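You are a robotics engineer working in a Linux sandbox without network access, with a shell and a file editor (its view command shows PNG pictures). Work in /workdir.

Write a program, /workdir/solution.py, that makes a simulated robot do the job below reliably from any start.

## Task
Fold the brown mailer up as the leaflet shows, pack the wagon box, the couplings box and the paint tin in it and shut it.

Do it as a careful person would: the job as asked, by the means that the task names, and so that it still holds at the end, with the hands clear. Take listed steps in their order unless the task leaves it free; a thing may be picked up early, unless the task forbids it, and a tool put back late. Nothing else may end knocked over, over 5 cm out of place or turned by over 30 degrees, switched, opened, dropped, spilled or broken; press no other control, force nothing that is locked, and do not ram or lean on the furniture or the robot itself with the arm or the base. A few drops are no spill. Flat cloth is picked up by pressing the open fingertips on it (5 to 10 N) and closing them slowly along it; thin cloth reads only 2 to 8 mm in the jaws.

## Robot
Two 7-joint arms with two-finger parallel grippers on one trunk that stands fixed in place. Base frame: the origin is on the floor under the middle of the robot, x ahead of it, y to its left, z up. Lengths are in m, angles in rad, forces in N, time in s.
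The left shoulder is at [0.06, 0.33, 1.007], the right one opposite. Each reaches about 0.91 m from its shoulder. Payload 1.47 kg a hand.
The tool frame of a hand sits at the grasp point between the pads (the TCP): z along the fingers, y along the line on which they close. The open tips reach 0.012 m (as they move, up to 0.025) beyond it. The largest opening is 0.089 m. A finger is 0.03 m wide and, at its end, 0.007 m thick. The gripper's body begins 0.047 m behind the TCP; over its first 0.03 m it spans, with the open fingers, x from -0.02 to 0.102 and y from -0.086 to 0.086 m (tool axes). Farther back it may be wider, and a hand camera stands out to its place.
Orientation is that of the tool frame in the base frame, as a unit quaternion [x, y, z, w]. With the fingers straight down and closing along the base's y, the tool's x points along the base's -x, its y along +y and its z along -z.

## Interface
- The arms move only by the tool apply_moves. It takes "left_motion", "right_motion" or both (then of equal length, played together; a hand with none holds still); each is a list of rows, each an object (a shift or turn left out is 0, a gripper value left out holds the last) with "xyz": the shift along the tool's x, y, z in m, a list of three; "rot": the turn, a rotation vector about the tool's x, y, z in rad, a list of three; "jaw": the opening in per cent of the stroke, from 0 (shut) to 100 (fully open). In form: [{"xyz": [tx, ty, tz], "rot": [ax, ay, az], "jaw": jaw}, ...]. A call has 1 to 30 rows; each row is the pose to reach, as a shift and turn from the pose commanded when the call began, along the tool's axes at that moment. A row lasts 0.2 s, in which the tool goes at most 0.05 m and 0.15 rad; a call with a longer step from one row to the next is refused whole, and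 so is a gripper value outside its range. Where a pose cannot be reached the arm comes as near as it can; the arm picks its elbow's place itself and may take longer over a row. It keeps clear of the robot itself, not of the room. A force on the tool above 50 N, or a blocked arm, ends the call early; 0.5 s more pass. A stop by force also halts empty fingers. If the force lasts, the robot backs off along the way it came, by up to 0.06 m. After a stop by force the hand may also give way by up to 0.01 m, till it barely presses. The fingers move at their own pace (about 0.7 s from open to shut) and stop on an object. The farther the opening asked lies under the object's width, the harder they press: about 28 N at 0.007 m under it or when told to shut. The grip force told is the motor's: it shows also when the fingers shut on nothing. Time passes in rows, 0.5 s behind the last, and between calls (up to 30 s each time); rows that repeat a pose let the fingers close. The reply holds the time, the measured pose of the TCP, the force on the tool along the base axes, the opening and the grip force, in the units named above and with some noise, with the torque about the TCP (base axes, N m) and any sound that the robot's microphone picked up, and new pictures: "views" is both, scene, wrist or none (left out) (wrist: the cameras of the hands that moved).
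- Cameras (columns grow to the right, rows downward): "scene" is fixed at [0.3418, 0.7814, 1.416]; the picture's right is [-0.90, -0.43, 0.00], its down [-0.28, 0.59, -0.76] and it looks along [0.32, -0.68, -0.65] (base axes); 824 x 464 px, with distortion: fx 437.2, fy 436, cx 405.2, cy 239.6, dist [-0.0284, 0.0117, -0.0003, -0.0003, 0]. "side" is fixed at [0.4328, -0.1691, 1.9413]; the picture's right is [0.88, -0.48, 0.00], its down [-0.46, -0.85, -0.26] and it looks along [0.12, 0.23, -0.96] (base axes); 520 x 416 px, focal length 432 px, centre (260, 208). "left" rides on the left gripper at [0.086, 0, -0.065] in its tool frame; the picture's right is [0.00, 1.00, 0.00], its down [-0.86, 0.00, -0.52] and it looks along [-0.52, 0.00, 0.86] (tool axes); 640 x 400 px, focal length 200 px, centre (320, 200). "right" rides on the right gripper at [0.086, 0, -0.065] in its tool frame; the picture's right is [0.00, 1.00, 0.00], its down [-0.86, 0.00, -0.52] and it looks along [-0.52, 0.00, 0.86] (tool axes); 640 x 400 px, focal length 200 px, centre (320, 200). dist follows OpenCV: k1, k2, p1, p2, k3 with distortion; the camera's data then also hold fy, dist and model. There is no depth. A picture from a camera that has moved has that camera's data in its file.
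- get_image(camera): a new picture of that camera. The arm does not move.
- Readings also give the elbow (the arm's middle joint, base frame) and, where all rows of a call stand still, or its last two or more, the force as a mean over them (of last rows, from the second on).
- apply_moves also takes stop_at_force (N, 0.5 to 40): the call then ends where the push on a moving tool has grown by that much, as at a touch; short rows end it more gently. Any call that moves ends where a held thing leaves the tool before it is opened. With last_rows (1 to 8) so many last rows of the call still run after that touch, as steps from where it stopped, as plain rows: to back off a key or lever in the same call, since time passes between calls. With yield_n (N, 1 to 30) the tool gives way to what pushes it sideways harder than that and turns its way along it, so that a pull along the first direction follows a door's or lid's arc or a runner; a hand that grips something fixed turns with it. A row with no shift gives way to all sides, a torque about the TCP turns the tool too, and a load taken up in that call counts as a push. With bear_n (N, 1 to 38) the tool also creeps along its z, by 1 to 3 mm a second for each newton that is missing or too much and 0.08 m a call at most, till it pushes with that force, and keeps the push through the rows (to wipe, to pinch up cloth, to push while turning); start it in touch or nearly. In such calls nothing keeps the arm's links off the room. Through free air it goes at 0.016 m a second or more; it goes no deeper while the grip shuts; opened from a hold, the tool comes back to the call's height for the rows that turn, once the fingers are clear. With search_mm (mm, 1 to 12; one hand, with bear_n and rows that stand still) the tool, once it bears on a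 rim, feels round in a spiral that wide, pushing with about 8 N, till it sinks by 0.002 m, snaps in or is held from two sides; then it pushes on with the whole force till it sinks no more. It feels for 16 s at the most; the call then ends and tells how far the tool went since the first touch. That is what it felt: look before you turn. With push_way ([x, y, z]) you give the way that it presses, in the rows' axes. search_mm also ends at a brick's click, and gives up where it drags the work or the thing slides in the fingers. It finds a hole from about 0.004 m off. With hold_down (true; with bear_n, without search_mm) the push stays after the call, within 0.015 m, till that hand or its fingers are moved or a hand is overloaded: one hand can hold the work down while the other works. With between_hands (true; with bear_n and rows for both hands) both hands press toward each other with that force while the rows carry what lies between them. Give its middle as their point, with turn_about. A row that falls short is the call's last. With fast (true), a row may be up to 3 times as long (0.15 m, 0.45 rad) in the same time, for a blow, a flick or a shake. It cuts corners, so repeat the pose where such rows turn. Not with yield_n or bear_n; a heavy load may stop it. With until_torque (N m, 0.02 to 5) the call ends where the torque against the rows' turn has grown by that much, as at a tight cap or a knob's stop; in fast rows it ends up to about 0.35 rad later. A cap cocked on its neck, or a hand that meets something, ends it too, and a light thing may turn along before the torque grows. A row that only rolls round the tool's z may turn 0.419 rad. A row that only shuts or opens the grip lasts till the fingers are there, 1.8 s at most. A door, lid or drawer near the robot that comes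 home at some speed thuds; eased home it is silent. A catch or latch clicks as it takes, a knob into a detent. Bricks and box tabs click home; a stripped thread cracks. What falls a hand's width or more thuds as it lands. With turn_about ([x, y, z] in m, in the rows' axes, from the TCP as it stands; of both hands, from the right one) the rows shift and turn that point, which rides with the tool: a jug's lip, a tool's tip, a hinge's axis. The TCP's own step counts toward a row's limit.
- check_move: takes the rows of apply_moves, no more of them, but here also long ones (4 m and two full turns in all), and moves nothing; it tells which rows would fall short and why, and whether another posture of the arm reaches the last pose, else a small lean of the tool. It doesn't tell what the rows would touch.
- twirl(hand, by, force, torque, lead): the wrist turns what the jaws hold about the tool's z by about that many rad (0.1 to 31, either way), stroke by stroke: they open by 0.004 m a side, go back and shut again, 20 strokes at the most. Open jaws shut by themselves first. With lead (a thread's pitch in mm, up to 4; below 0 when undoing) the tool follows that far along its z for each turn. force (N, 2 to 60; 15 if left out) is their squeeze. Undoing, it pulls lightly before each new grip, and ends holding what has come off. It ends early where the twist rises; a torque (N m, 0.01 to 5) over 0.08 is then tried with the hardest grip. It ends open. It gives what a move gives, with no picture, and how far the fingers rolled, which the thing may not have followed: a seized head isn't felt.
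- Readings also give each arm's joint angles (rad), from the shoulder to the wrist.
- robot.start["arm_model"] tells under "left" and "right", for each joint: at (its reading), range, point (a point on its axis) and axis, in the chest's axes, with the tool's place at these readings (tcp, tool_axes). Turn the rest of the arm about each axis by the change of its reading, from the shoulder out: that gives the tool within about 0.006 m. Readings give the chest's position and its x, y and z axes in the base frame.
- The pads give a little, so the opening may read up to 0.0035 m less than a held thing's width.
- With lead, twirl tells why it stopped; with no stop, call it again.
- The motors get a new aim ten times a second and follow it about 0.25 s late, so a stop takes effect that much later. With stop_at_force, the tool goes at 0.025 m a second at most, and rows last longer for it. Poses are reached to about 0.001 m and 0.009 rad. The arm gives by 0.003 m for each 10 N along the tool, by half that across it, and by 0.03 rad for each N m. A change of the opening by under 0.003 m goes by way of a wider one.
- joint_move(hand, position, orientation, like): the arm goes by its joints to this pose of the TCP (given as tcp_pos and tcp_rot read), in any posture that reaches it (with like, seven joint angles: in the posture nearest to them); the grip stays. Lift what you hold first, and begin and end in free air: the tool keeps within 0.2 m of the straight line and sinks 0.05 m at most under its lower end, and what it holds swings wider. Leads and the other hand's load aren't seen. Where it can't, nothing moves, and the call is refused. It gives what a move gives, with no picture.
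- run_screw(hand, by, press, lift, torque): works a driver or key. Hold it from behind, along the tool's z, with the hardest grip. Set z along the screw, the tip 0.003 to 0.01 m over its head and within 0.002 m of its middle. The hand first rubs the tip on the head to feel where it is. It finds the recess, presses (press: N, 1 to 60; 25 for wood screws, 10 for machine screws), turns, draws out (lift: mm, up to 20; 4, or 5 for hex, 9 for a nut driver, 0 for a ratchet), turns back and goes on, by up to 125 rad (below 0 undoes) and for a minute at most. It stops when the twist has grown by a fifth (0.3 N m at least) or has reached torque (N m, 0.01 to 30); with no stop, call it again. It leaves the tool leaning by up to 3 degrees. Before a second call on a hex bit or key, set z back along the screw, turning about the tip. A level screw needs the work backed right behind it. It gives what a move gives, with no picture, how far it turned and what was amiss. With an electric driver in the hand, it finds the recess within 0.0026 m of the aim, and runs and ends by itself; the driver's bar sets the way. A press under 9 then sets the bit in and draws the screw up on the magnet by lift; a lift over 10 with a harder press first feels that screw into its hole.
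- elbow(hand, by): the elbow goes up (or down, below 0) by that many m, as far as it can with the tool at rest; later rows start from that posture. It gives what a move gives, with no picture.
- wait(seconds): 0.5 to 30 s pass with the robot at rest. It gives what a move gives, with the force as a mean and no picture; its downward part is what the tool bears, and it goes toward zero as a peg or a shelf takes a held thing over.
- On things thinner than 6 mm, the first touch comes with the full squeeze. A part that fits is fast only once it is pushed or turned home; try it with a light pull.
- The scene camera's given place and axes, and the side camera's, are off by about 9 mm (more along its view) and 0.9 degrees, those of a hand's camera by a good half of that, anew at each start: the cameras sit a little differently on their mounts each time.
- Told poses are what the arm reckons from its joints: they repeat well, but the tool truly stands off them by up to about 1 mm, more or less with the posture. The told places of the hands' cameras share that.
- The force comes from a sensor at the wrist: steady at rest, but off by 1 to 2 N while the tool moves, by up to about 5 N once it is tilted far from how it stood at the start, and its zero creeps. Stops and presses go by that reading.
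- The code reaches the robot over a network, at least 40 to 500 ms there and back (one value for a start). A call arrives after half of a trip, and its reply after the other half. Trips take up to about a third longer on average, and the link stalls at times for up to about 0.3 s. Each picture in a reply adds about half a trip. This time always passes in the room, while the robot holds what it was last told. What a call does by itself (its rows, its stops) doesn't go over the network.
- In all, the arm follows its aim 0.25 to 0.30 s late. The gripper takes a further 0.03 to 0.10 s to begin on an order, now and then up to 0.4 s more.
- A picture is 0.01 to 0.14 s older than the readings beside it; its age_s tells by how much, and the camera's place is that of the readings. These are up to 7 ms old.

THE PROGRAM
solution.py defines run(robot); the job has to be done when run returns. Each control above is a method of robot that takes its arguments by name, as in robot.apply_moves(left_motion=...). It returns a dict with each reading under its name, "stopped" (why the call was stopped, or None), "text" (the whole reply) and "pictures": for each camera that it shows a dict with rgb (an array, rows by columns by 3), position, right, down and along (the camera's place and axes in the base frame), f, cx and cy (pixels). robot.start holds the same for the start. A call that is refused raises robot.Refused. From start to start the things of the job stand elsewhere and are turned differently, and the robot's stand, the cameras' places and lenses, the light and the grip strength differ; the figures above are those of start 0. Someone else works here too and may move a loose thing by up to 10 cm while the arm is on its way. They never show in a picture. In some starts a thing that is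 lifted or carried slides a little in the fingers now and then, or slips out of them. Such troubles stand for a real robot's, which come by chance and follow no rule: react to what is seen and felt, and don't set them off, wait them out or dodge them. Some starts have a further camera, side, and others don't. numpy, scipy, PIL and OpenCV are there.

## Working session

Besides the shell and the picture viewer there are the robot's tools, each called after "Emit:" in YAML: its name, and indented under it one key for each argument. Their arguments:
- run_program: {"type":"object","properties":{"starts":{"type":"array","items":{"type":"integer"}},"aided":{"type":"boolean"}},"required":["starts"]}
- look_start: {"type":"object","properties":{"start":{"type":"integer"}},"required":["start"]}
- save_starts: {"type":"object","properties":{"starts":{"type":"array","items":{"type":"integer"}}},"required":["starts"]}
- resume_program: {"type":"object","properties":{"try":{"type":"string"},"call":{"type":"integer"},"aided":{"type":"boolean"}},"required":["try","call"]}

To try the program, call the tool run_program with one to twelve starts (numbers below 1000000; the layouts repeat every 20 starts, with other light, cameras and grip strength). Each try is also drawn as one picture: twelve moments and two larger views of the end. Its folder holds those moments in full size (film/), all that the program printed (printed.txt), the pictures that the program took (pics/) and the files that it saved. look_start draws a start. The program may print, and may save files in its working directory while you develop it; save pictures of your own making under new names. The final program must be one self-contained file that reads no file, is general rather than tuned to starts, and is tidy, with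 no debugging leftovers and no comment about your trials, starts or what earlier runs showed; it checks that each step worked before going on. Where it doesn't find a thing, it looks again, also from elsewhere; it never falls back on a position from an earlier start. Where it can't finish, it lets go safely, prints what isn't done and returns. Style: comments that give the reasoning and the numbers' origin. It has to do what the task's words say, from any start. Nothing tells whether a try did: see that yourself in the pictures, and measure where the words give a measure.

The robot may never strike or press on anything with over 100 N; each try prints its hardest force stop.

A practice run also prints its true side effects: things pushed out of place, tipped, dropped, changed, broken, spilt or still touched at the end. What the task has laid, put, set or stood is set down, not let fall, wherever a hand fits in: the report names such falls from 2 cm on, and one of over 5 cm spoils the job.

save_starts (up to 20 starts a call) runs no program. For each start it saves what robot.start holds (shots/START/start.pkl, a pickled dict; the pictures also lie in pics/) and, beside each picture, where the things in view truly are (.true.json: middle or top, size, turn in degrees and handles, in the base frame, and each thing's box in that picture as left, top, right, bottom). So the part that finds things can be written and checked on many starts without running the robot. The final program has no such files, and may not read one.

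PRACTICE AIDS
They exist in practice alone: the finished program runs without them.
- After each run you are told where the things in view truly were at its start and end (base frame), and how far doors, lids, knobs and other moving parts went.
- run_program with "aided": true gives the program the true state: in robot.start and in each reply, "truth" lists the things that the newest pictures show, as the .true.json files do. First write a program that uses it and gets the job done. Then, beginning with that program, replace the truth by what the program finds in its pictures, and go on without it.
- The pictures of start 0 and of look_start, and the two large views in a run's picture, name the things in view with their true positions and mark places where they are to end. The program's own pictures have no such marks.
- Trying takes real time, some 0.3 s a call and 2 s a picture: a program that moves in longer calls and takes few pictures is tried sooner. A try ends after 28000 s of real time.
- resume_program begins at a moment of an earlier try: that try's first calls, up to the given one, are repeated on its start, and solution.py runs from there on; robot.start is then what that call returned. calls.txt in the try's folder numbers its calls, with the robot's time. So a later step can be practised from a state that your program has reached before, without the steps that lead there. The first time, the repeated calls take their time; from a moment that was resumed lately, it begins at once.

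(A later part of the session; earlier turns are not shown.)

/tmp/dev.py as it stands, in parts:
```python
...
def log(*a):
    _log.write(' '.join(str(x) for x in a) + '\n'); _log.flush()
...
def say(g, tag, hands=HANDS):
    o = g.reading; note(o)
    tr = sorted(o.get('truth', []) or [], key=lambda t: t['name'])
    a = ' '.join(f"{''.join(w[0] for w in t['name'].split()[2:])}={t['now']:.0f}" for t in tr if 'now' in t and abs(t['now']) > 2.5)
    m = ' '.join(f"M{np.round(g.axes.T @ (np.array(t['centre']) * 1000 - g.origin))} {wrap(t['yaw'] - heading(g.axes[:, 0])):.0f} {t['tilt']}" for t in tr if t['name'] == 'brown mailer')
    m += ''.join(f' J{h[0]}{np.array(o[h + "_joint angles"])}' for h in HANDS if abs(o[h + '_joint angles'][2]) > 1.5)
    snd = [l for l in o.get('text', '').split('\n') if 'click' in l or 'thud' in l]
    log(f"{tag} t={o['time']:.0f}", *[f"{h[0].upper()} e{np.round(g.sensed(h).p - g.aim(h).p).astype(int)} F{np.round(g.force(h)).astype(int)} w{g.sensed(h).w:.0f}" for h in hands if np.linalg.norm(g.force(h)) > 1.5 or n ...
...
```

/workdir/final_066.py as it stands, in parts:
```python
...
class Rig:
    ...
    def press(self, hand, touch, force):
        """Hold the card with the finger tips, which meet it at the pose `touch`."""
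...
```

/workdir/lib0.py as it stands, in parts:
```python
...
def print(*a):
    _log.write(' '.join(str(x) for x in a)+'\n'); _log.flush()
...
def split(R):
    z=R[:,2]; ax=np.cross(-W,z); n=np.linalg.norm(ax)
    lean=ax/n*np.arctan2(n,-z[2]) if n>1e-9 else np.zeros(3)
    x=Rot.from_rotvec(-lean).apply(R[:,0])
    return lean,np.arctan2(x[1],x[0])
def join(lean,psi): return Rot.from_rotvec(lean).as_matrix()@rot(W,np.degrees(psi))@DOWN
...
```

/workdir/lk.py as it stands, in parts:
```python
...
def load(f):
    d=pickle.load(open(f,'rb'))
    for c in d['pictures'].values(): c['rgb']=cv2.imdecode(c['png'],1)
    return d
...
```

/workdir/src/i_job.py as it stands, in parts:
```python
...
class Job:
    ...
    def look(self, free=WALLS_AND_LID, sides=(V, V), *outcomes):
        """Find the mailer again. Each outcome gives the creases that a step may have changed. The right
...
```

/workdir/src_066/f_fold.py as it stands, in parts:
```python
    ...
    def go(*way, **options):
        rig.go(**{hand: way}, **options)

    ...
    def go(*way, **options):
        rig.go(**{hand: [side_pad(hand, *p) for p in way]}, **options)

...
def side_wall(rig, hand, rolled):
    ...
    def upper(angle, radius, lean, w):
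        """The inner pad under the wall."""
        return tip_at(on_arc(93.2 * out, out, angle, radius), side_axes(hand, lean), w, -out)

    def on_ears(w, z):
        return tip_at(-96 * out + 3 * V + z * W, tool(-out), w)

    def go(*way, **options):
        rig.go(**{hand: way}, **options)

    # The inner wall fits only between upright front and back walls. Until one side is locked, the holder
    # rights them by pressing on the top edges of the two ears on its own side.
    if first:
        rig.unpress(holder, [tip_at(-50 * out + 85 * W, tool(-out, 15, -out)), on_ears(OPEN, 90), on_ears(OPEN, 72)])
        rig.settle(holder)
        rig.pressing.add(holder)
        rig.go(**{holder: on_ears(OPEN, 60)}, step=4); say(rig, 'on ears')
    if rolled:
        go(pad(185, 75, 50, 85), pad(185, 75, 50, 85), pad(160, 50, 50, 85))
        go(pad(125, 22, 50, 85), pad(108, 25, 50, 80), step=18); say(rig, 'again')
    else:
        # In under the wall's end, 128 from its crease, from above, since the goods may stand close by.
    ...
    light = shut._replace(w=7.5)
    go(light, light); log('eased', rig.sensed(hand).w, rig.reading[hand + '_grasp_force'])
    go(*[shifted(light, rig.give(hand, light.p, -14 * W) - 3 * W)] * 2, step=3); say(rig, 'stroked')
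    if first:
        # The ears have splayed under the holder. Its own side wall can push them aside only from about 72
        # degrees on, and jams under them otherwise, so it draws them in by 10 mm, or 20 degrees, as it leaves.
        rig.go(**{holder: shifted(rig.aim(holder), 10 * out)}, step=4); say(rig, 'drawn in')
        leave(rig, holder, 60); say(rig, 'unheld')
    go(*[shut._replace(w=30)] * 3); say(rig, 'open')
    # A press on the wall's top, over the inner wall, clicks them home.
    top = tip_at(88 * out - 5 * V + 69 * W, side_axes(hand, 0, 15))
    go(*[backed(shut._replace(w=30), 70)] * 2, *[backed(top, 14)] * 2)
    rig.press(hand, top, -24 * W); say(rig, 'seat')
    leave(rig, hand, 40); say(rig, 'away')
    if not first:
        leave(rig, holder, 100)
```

View /workdir/pics/ends.png

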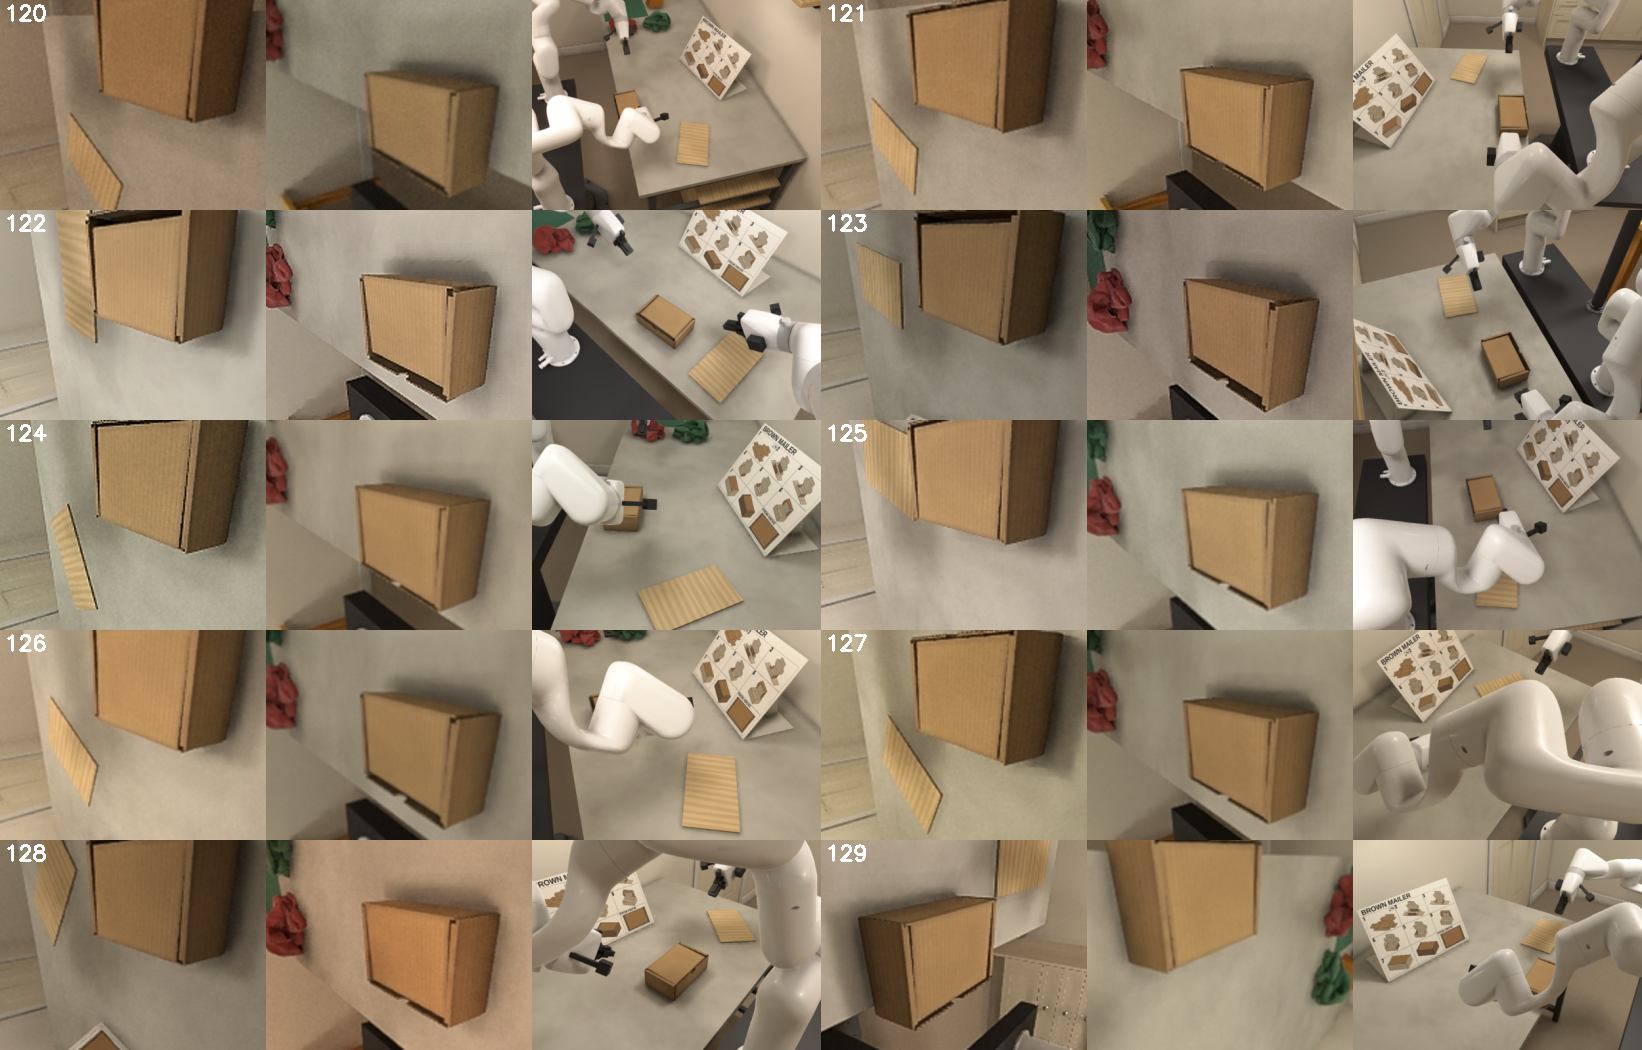

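```bash
cd /workdir && python3 - <<'E'
import glob,re,pickle
for d in sorted(glob.glob('runs/06[124]_start*')):
    t=open(d+'/log.txt').read()
    if 'STEP shut' not in t: continue
    T={}
    for l in t[t.index('STEP shut'):].split('\n'):
        if l.startswith(('pressed','shut')): T.update(dict(re.findall(r'(\w+)=(-?\d+)',l.split('|')[1])))
    for f in sorted(glob.glob(d+'/view_*.pkl'))[-2:]:
        for n,v in pickle.load(open(f,'rb'))['truth'].items():
            if 'now' in v: T[''.join(w[0] for w in n.split())]=round(v['now'])
    s=int(d.split('start')[1])
    print(f'{s:4d} {s%20:2d}',*[f"{k}={T.get(k,'--')}" for k in ('fw','bw','l','tf','lwt','rwt','liw','riw')])
E
```

```text
  60  0 fw=86 bw=90 l=92 tf=88 lwt=92 rwt=91 liw=87 riw=88
  61  1 fw=85 bw=87 l=95 tf=84 lwt=91 rwt=90 liw=89 riw=90
  64  4 fw=85 bw=90 l=92 tf=87 lwt=94 rwt=93 liw=85 riw=86
  66  6 fw=85 bw=88 l=94 tf=84 lwt=92 rwt=90 liw=88 riw=89
  69  9 fw=83 bw=86 l=96 tf=83 lwt=82 rwt=81 liw=97 riw=98
  71 11 fw=87 bw=89 l=93 tf=86 lwt=90 rwt=89 liw=89 riw=90
  72 12 fw=86 bw=89 l=92 tf=87 lwt=95 rwt=94 liw=85 riw=86
  74 14 fw=86 bw=89 l=94 tf=86 lwt=93 rwt=92 liw=86 riw=87
  75 15 fw=84 bw=86 l=95 tf=83 lwt=88 rwt=87 liw=91 riw=92
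  77 17 fw=85 bw=88 l=95 tf=84 lwt=91 rwt=90 liw=88 riw=89
  79 19 fw=86 bw=89 l=94 tf=85 lwt=93 rwt=92 liw=86 riw=88
  73 13 fw=86 bw=90 l=93 tf=86 lwt=92 rwt=91 liw=87 riw=89
  79 19 fw=85 bw=89 l=93 tf=86 lwt=92 rwt=91 liw=87 riw=88
  82  2 fw=84 bw=85 l=97 tf=82 lwt=85 rwt=84 liw=95 riw=96
  83  3 fw=87 bw=91 l=92 tf=88 lwt=94 rwt=93 liw=85 riw=87
  85  5 fw=87 bw=90 l=93 tf=87 lwt=92 rwt=91 liw=88 riw=89
  87  7 fw=87 bw=91 l=91 tf=88 lwt=91 rwt=90 liw=88 riw=90
  88  8 fw=87 bw=89 l=94 tf=86 lwt=92 rwt=91 liw=87 riw=88
  89  9 fw=86 bw=89 l=93 tf=87 lwt=92 rwt=90 liw=87 riw=89
  90 10 fw=84 bw=85 l=97 tf=81 lwt=86 rwt=84 liw=94 riw=95
  93 13 fw=87 bw=91 l=91 tf=88 lwt=93 rwt=91 liw=87 riw=88
  96 16 fw=87 bw=89 l=94 tf=86 lwt=92 rwt=91 liw=87 riw=88
  98 18 fw=87 bw=90 l=92 tf=88 lwt=92 rwt=90 liw=87 riw=89
 100  0 fw=86 bw=91 l=91 tf=88 lwt=92 rwt=91 liw=87 riw=88
 103  3 fw=86 bw=90 l=93 tf=87 lwt=94 rwt=93 liw=85 riw=86
 104  4 fw=87 bw=89 l=93 tf=86 lwt=90 rwt=89 liw=89 riw=90
 105  5 fw=88 bw=91 l=92 tf=88 lwt=94 rwt=94 liw=85 riw=86
 107  7 fw=84 bw=85 l=97 tf=82 lwt=86 rwt=85 liw=93 riw=94
 108  8 fw=84 bw=86 l=95 tf=84 lwt=89 rwt=88 liw=90 riw=92
 109  9 fw=84 bw=87 l=95 tf=84 lwt=89 rwt=88 liw=90 riw=91
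 110 10 fw=87 bw=89 l=93 tf=86 lwt=93 rwt=92 liw=86 riw=88
 112 12 fw=87 bw=90 l=93 tf=86 lwt=93 rwt=92 liw=86 riw=88
 117 17 fw=84 bw=88 l=94 tf=85 lwt=91 rwt=89 liw=89 riw=90
 118 18 fw=84 bw=85 l=97 tf=81 lwt=84 rwt=82 liw=95 riw=97
 119 19 fw=87 bw=91 l=91 tf=88 lwt=93 rwt=91 liw=86 riw=88
```

```bash
cd /workdir && for s in 107 118 105; do echo == $s; awk '/STEP put the wings/{f=1} f' runs/064_start$s/log.txt | grep -E "^(left|LOOK|before|on lid|120|edge|in|down|lifted|pressed|shut) " | sed -E 's/ (lbe|rbe|lfe|rfe|low|row|llw|rlw|liw|riw)=-?[0-9]+//g; s/ w[0-9]+//g' | cut -c1-150 | tail -n 11; done
```

```text
== 107
LOOK v51 t=653 (400,140,739.8,-92) err[ 1.3 -0.1  0.3] front=84 back=86 lid=137 tuck=179 lo=89 lt=81 li=99 lw=88 ro=89 rt=81 ri=99 rw=87
before t=664 R e[ 1 -2 -2] F[ 0  0 -1] | bw=85 lwt=86 l=52 rwt=85 tf=49 M[-0. -2.  1.] -0 0 | 
on lid t=665 L e[-1  0 -1] F[1 1 2] R e[ 0 -2 -2] F[ 0  0 -1] | bw=85 fw=84 lwt=86 l=52 rwt=85 tf=49 M[  1. -11.   1.] 1 0 | 
120 t=668 L e[-1 -1 -1] F[ 0 -4  2] R e[ 1 -1 -1] F[ 0  3 -1] | bw=85 fw=84 lwt=86 l=55 tf=122 M[ 1. -8.  1.] 1 0 | 
edge t=669 L e[-1  0  0] F[ 0 -1  2] | bw=85 fw=84 lwt=86 l=60 tf=122 M[ 1. -9.  1.] -0 0 | 
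in t=672 L e[0 0 2] F[ 0 -2  5] R e[ 1 -2 -2] F[ 0  0 -1] | bw=85 fw=84 lwt=86 l=76 tf=111 M[  1. -10.   1.] -0 0 | 
down t=673 L e[0 1 1] F[0 1 4] R e[ 1 -2 -2] F[ 0  0 -1] | bw=85 fw=84 lwt=86 l=89 tf=87 M[  3. -12.   1.] -0 0 | 
lifted t=674 | bw=85 fw=84 lwt=86 l=89 tf=87 M[  2. -12.   1.] -0 0 | 
pressed t=681 L e[0 1 0] F[0 2 3] | bw=85 fw=84 lwt=86 l=97 rwt=85 tf=82 M[  2. -12.   1.] -0 0 | 
shut t=684 | lwt=86 rwt=85 M[  2. -12.   1.] -0 0 | 
LOOK v53 t=688 (389,138,739.8,-91) err[0.9 0.1 0.4] front=84 back=85 lid=179 tuck=267 lo=89 lt=81 li=99 lw=88 ro=89 rt=81 ri=99 rw=87
== 118
LOOK v54 t=733 (419,134,740.2,-91) err[-0.4  1.8 -0.1] front=88 back=85 lid=133 tuck=174 lo=89 lt=81 li=99 lw=88 ro=89 rt=81 ri=99 rw=89
before t=745 | bw=85 lwt=84 l=50 rwt=82 tf=49 M[1. 1. 1.] 0 0 | 
on lid t=747 L e[0 0 0] F[1 1 2] | bw=85 fw=84 lwt=84 l=53 tf=49 M[ 3. -7.  2.] 2 1 | 
120 t=750 L e[-1 -1  0] F[-1 -3  2] R e[ 1  1 -2] F[1 2 0] | bw=85 fw=84 lwt=84 l=56 tf=118 M[ 3. -5.  1.] 1 0 | 
edge t=752 L e[-1  0  0] F[ 0 -1  2] R e[ 1  0 -2] F[2 2 0] | bw=85 fw=84 lwt=84 l=63 tf=118 M[ 3. -6.  1.] 1 0 | 
in t=754 L e[0 1 1] F[-1 -2  4] | bw=85 fw=84 lwt=84 l=78 tf=106 M[ 3. -7.  1.] 1 0 | 
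down t=756 L e[0 2 2] F[0 1 4] | bw=85 fw=84 lwt=84 l=89 tf=87 M[ 4. -9.  1.] 1 0 | 
lifted t=757 | bw=85 fw=84 lwt=84 l=89 tf=87 M[ 4. -9.  1.] 1 0 | 
pressed t=765 L e[0 1 0] F[1 0 3] | bw=85 fw=84 lwt=84 l=97 rwt=82 tf=81 M[ 4. -9.  2.] 1 0 | 
shut t=768 | lwt=84 rwt=82 M[ 4. -9.  1.] 1 0 | 
LOOK v56 t=773 (410,133,740.2,-90) err[0.  2.  0.2] front=88 back=85 lid=175 tuck=248 lo=89 lt=81 li=99 lw=88 ro=89 rt=81 ri=99 rw=89
== 105
LOOK v52 t=724 (408,139,739.4,-88) err[ 0.4 -0.8  0.2] front=92 back=91 lid=142 tuck=188 lo=90 lt=81 li=99 lw=88 ro=89 rt=81 ri=99 rw=84
before t=736 R e[ 0 -1  0] F[2 1 0] | bw=91 lwt=94 l=51 rwt=94 tf=46 M[-1. -0.  2.] 0 0 | 
on lid t=738 R e[ 0 -1 -1] F[1 1 0] | bw=91 fw=88 lwt=94 l=51 rwt=94 tf=46 M[-0. -3.  2.] 0 0 | 
120 t=741 L e[-1 -1  0] F[-1 -4  1] R e[ 1  0 -1] F[2 4 0] | bw=91 fw=88 lwt=94 l=50 tf=120 M[-0. -1.  3.] 0 0 | 
edge t=742 L e[-1  0  0] F[ 0 -2  2] R e[ 1  0 -1] F[1 4 0] | bw=91 fw=88 lwt=94 l=57 tf=120 M[-0. -2.  2.] 0 0 | 
in t=745 L e[0 0 2] F[-1 -1  5] R e[ 0 -1 -1] F[1 2 0] | bw=91 fw=88 lwt=94 l=71 tf=109 M[-0. -3.  2.] 0 0 | 
down t=747 L e[-1  1  1] F[-2  1  4] R e[ 0 -1 -1] F[1 1 0] | bw=91 fw=88 lwt=94 l=85 tf=94 M[ 1. -4.  2.] 0 0 | 
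lifted t=748 R e[ 0 -1 -1] F[1 1 0] | bw=91 fw=88 lwt=94 l=85 tf=94 M[-0. -5.  2.] 0 0 | 
pressed t=757 L e[0 0 1] F[0 1 5] R e[ 0 -1  0] F[1 1 0] | bw=91 fw=88 lwt=94 l=92 rwt=94 tf=88 M[-0. -5.  2.] 0 0 | 
shut t=760 R e[ 0 -1  0] F[1 1 0] | lwt=94 rwt=94 M[-0. -5.  2.] 0 0 | 
LOOK v54 t=765 (403,138,739.4,-88) err[-0.2 -0.7  0.1] front=92 back=91 lid=178 tuck=256 lo=90 lt=81 li=99 lw=88 ro=89 rt=81 ri=99 rw=84
```

```bash
cd /workdir && for s in 107 105 118; do echo == $s; awk '/STEP lock the left/{f=1} f' runs/064_start$s/log.txt | python3 -c "
import sys,re
last=None
for l in sys.stdin:
    if l.startswith('STEP'): print(l.strip()[:30]); continue
    if l.count('|')<2: continue
    d=dict(re.findall(r'(\w+)=(-?\d+)',l.split('|')[1])); cur={k:d[k] for k in ('bw','fw','lwt','rwt') if k in d}
    if last is None: last={}
    ch={k:v for k,v in cur.items() if k not in last or abs(int(v)-int(last[k]))>=2}
    if ch and l.split()[0] not in ('raise','up','mid','low0','low','pinch'): print('  ',l.split(' t=')[0],ch); last.update(ch)
" | tr '\n' ';' | sed "s/[{}']//g; s/: /=/g; s/  */ /g"; echo; done
```

```text
== 107
STEP lock the left side wall c; stroked fw=84, lwt=77, rwt=81; seat bw=84, lwt=84;STEP pack the goods call=215 t;STEP crease the lids flaps ca; pushed rwt=83; tuck bent rwt=87; creased lwt=87, rwt=85;STEP put the wings in call=309;STEP shut the lid call=323 t=6;
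== 105
STEP lock the left side wall c; stroked fw=89, lwt=82, rwt=94; seat bw=86, lwt=91;STEP pack the goods call=213 t;STEP crease the lids flaps ca; creased lwt=95;STEP put the wings in call=307;STEP shut the lid call=321 t=7; before bw=91;
== 118
STEP lock the left side wall c; stroked fw=84, lwt=79, rwt=80; seat bw=83, lwt=83;STEP pack the goods call=219 t;STEP crease the lids flaps ca; pushed rwt=82; tuck bent rwt=84; creased rwt=82;STEP put the wings in call=315;STEP shut the lid call=330 t=7; before bw=85;
```

```bash
cd /workdir && python3 - <<'E'
import glob,re
rows=[]
for d in sorted(glob.glob('runs/06[24]_start*')):
    L=open(d+'/log.txt').read().split('\n'); side=None
    for i,l in enumerate(L):
        if l.startswith('STEP lock the'): side=l.split()[3]
        if l.startswith('LOOK'): look=re.search(r'err\[(.*?)\]',l); look=look[1] if look else ''
        if l.startswith('seat'):
            h=side[0].upper(); m=re.search(h+r' e\[(.*?)\] F\[(.*?)\]',l); a=dict(re.findall(r'(\w+)=(-?\d+)',l.split('|')[1])); M=re.search(r'M\[(.*?)\] (\S+)',l)
            nx=[x for x in L[i+1:i+4] if x.startswith('away')]; b=dict(re.findall(r'(\w+)=(-?\d+)',nx[0].split('|')[1])) if nx else {}
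            k=side[0]+'wt'
            rows.append((side[0],int(a.get(k,0)),b.get(k),d[-3:],'e',' '.join(m[1].split()),'F',' '.join(m[2].split()),'M',' '.join(M[1].split()) if M else '',a.get('bw'),a.get('fw')))
for r in sorted(rows,key=lambda r:r[:2]): print(*r)
E
```

```text
l 70 None t85 e 1 5 12 F 1 -2 23 M 0. -0. 1. 87 87
l 70 None t87 e 0 8 14 F 0 1 24 M -1. 3. 2. 88 87
l 82 None t90 e 0 5 12 F 0 -1 22 M -0. 1. 2. 83 83
l 83 83 t82 e 0 7 13 F -1 2 24 M 1. -1. 1. 83 83
l 83 None 118 e 0 6 13 F 0 -1 25 M 0. 2. 1. 83 83
l 84 83 107 e 0 7 13 F -1 0 22 M -0. 0. 1. 84 84
l 87 None 108 e 1 6 13 F 2 -1 23 M -0. 1. 1. 84 84
l 87 86 109 e 0 7 14 F 1 2 22 M -1. 1. 1. 85 84
l 88 87 104 e 1 7 13 F 0 0 22 M 2. -0. 2. 84 87
l 89 None t73 e -1 7 14 F 2 0 21 M -0. 2. 2. 87 86
l 89 None t87 e 0 7 13 F 0 1 22 M -0. 2. 2. 88 87
l 89 None t88 e 1 7 14 F -1 0 22 M 1. 2. 1. 86 87
l 89 None t98 e 1 6 13 F 0 1 22 M 1. -1. 0. 87 87
l 89 88 117 e 0 6 13 F 1 -1 21 M 1. 0. 1. 86 84
l 90 89 t79 e 0 6 14 F 1 -2 24 M 1. -1. 1. 88 85
l 90 None t83 e 0 7 13 F 1 0 24 M 0. 3. 1. 87 87
l 91 None t96 e -1 7 14 F 0 -1 23 M -2. 2. 1. 84 87
l 91 None 105 e 0 6 13 F 0 -1 23 M 1. 0. 2. 86 89
l 93 None t85 e 1 7 13 F 1 0 21 M -1. 0. 1. 87 87
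l 93 None t89 e 1 6 14 F 1 -1 22 M -1. 0. 1. 86 86
l 93 None 100 e 0 6 12 F 0 0 21 M -0. 0. 2. 88 87
l 94 None t93 e -1 6 13 F -1 0 22 M 0. 0. 1. 88 87
l 94 None 110 e 1 6 13 F 1 0 21 M -1. 0. 1. 86 87
l 94 None 112 e 2 7 13 F 0 1 23 M -1. 2. 1. 86 87
l 94 93 119 e 1 7 15 F 1 -2 26 M -1. -1. 1. 87 87
l 95 94 103 e 0 6 13 F 0 -1 23 M -2. 0. 2. 87 86
r 80 80 t82 e -7 3 17 F -2 1 21 M -0. -3. 1. 83 83
r 80 80 118 e -6 4 18 F 1 -1 23 M 1. 1. 1. 83 83
r 81 81 t90 e -7 4 18 F 1 1 21 M -2. -2. 2. 83 83
r 81 81 107 e -7 3 18 F -1 1 22 M 0. -3. 1. 83 83
r 83 84 104 e -6 4 17 F -1 1 21 M 1. -1. 2. 84 87
r 83 83 108 e -6 3 18 F -1 1 22 M 1. -0. 1. 83 84
r 83 83 109 e -6 4 18 F -2 1 21 M 1. 0. 2. 85 83
r 84 84 112 e -6 3 18 F -1 1 21 M -0. -1. 2. 87 88
r 87 87 t88 e -6 3 17 F -1 1 21 M 1. -3. 1. 89 89
r 87 87 t89 e -6 4 18 F -1 2 20 M -0. -1. 2. 86 87
r 88 88 117 e -6 3 17 F 0 0 21 M -1. 1. 2. 87 84
r 90 89 t85 e -7 3 17 F -1 0 21 M -1. 0. 1. 87 87
r 90 89 t87 e -7 4 18 F 0 1 22 M -2. -2. 2. 90 87
r 90 90 t93 e -6 4 18 F -1 1 20 M 1. -2. 2. 90 88
r 90 90 t98 e -6 3 18 F 0 0 21 M -0. -2. 0. 88 88
r 91 91 t73 e -7 3 18 F -1 1 21 M 2. -1. 2. 89 87
r 91 90 t96 e -6 3 18 F -1 1 21 M 1. -3. 2. 84 88
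r 91 90 100 e -6 3 17 F -1 0 22 M -1. -1. 3. 90 87
r 91 91 110 e -7 3 17 F -1 0 22 M -0. -1. 1. 87 87
r 91 90 119 e -6 3 17 F -1 1 21 M -0. -2. 2. 87 87
r 92 91 t79 e -6 3 17 F 0 0 22 M 1. -4. 1. 89 85
r 95 94 t83 e -6 3 17 F 0 0 22 M 1. -2. 1. 88 87
r 95 94 103 e -6 3 17 F 0 1 21 M 2. -2. 2. 87 86
r 95 94 105 e -7 4 17 F 0 0 20 M 2. -1. 2. 87 89
```

```bash
cd /workdir && for s in 064_start107 064_start118 062_start82 064_start105 064_start103; do echo == $s; awk '/STEP lock the right/{f=1} /STEP lock the left/{f=0} f' runs/$s/log.txt | grep -E "^(low|stroked|drawn in|unheld|open|seat|away) t" | sed -E 's/ (rbe|rfe|liw|low|lwt|row|l|tf)=-?[0-9]+//g; s/ t=[0-9]+//; s/ e\[[^]]*\]//g; s/M\[.*//; s/  */ /g' | cut -c1-120; done
```

```text
== 064_start107
low L F[0 0 5] w60 R F[-1 1 0] w17 | lbe=75 lfe=76 riw=97 rwt=75 
stroked L F[-1 0 4] w60 R F[ 3 -2 14] w10 | lbe=76 lfe=78 riw=104 rwt=76 
drawn in L F[-1 0 4] w60 R F[ 3 -2 14] w10 | lbe=94 lfe=91 riw=103 rwt=77 
unheld R F[ 2 -1 13] w10 | bw=86 fw=86 lbe=80 lfe=80 riw=102 rwt=79 
open R F[0 0 0] w30 | bw=83 fw=83 lbe=80 lfe=80 riw=100 rwt=80 
seat R F[-1 1 22] w0 | bw=83 fw=83 lfe=80 riw=98 rwt=81 
away | lfe=80 riw=98 rwt=81 
== 064_start118
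low L F[0 1 5] w62 R F[-1 -1 0] w15 | lbe=76 lfe=81 riw=102 rwt=72 
stroked L F[0 1 5] w62 R F[1 0 7] w10 | lbe=72 lfe=78 riw=109 rwt=71 
drawn in L F[-1 0 4] w62 R F[1 0 7] w10 | lbe=86 lfe=91 riw=109 rwt=71 
unheld R F[0 0 6] w10 | bw=83 fw=83 lbe=78 lfe=81 riw=109 rwt=71 
open | bw=83 fw=83 lbe=78 lfe=81 riw=108 rwt=71 
seat R F[ 1 -1 23] w0 | bw=83 fw=83 lfe=81 riw=99 rwt=80 
away | lbe=78 lfe=81 riw=99 rwt=80 
== 062_start82
low L F[-1 1 5] w61 R F[-4 0 6] w20 | lbe=76 lfe=78 riw=87 rwt=81 
stroked L F[0 1 5] w61 R F[ 1 -2 16] w9 | lbe=76 lfe=77 riw=108 rwt=72 
drawn in L F[-2 0 5] w62 R F[ 1 -1 16] w9 | lbe=93 lfe=90 riw=107 rwt=73 
unheld R F[ 1 -1 15] w9 | bw=89 fw=86 lbe=80 lfe=80 riw=105 rwt=76 
open | bw=89 fw=83 lbe=80 lfe=80 riw=102 rwt=77 
seat R F[-2 1 21] w0 | bw=83 fw=83 lfe=80 riw=99 rwt=80 
away | lfe=80 riw=99 rwt=80 
== 064_start105
low L F[0 0 5] w61 | lbe=73 lfe=76 riw=92 rwt=77 
stroked L F[0 0 5] w62 R F[0 1 7] w10 | lbe=74 lfe=77 riw=100 rwt=81 
drawn in L F[-1 -1 6] w61 R F[0 1 7] w10 | lbe=89 lfe=90 riw=100 rwt=81 
unheld R F[0 1 6] w9 | bw=87 fw=89 lbe=79 lfe=82 riw=99 rwt=81 
open | bw=87 fw=89 lbe=79 lfe=82 riw=98 rwt=81 
seat R F[ 0 0 20] w0 | bw=87 fw=89 lfe=82 riw=86 rwt=95 
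away | lbe=79 lfe=82 riw=86 rwt=94 
== 064_start103
low L F[ 0 -1 6] w62 R F[2 0 1] w17 | lbe=73 lfe=75 riw=98 rwt=74 
stroked L F[ 0 -1 6] w62 R F[-1 2 7] w9 | lbe=74 lfe=76 riw=100 rwt=81 
drawn in L F[-1 -1 4] w62 R F[-2 2 6] w9 | lbe=91 lfe=89 riw=100 rwt=81 
unheld R F[-1 2 5] w9 | bw=87 fw=86 lbe=80 lfe=81 riw=100 rwt=81 
open | bw=87 fw=86 lbe=80 lfe=81 riw=98 rwt=81 
seat R F[ 0 1 21] w0 | bw=87 fw=86 lfe=81 riw=86 rwt=95 
away | lfe=81 riw=86 rwt=94 
```

```bash
cd /workdir && python3 - <<'E'
p='src/f_fold.py'; s=open(p).read()
a=s.index("    if first:\n        # The ears have splayed"); b=s.index("    go(*[shut._replace(w=30)] * 3)")
blk=s[a:b]; s=s[:a]+s[b:]
s=s.replace('''    # A press on the wall's top, over the inner wall, clicks them home.
''','''    # A press on the wall's top, over the inner wall, clicks them home. The holder stays until then, or the
    # front and back walls would spring out and prop the top up with their ears.
''')
s=s.replace('''    rig.press(hand, top, -24 * W); say(rig, 'seat')
''','''    rig.press(hand, top, -24 * W); say(rig, 'seat')
'''+blk)
open(p,'w').write(s)
E
tail -n 22 src/f_fold.py; ./mk until="lock the left side wall" && python3 smoke.py | tail -2
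```

```text
    # hand rises with it, or the finger's friction would jam it there.
    go(pad(95.5, 15, 0, 26, 15), pad(95.5, 18, 0, 20, 15), pad(95.5, 20, 0, 14, 15), step=5); say(rig, 'low')
    shut = pad(95, 14, 0, 10, 15)._replace(w=0)
    go(*[shut] * 4); say(rig, 'pinch'); log(rig.sensed(hand).w, rig.reading[hand + '_grasp_force'])
    # The three layers are 10 thick. A light grip strokes the inner wall down, so that its tabs find their slots.
    light = shut._replace(w=7.5)
    go(light, light); log('eased', rig.sensed(hand).w, rig.reading[hand + '_grasp_force'])
    go(*[shifted(light, rig.give(hand, light.p, -14 * W) - 3 * W)] * 2, step=3); say(rig, 'stroked')
    go(*[shut._replace(w=30)] * 3); say(rig, 'open')
    # A press on the wall's top, over the inner wall, clicks them home. The holder stays until then, or the
    # front and back walls would spring out and prop the top up with their ears.
    top = tip_at(88 * out - 5 * V + 69 * W, side_axes(hand, 0, 15))
    go(*[backed(shut._replace(w=30), 70)] * 2, *[backed(top, 14)] * 2)
    rig.press(hand, top, -24 * W); say(rig, 'seat')
    if first:
        # The ears have splayed under the holder. Its own side wall can push them aside only from about 72
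        # degrees on, and jams under them otherwise, so it draws them in by 10 mm, or 20 degrees, as it leaves.
        rig.go(**{holder: shifted(rig.aim(holder), 10 * out)}, step=4); say(rig, 'drawn in')
        leave(rig, holder, 60); say(rig, 'unheld')
    leave(rig, hand, 40); say(rig, 'away')
    if not first:
        leave(rig, holder, 100)
built 1673 lines 00:32:36
The mailer is folded, packed and shut.
389.5999999999999
```

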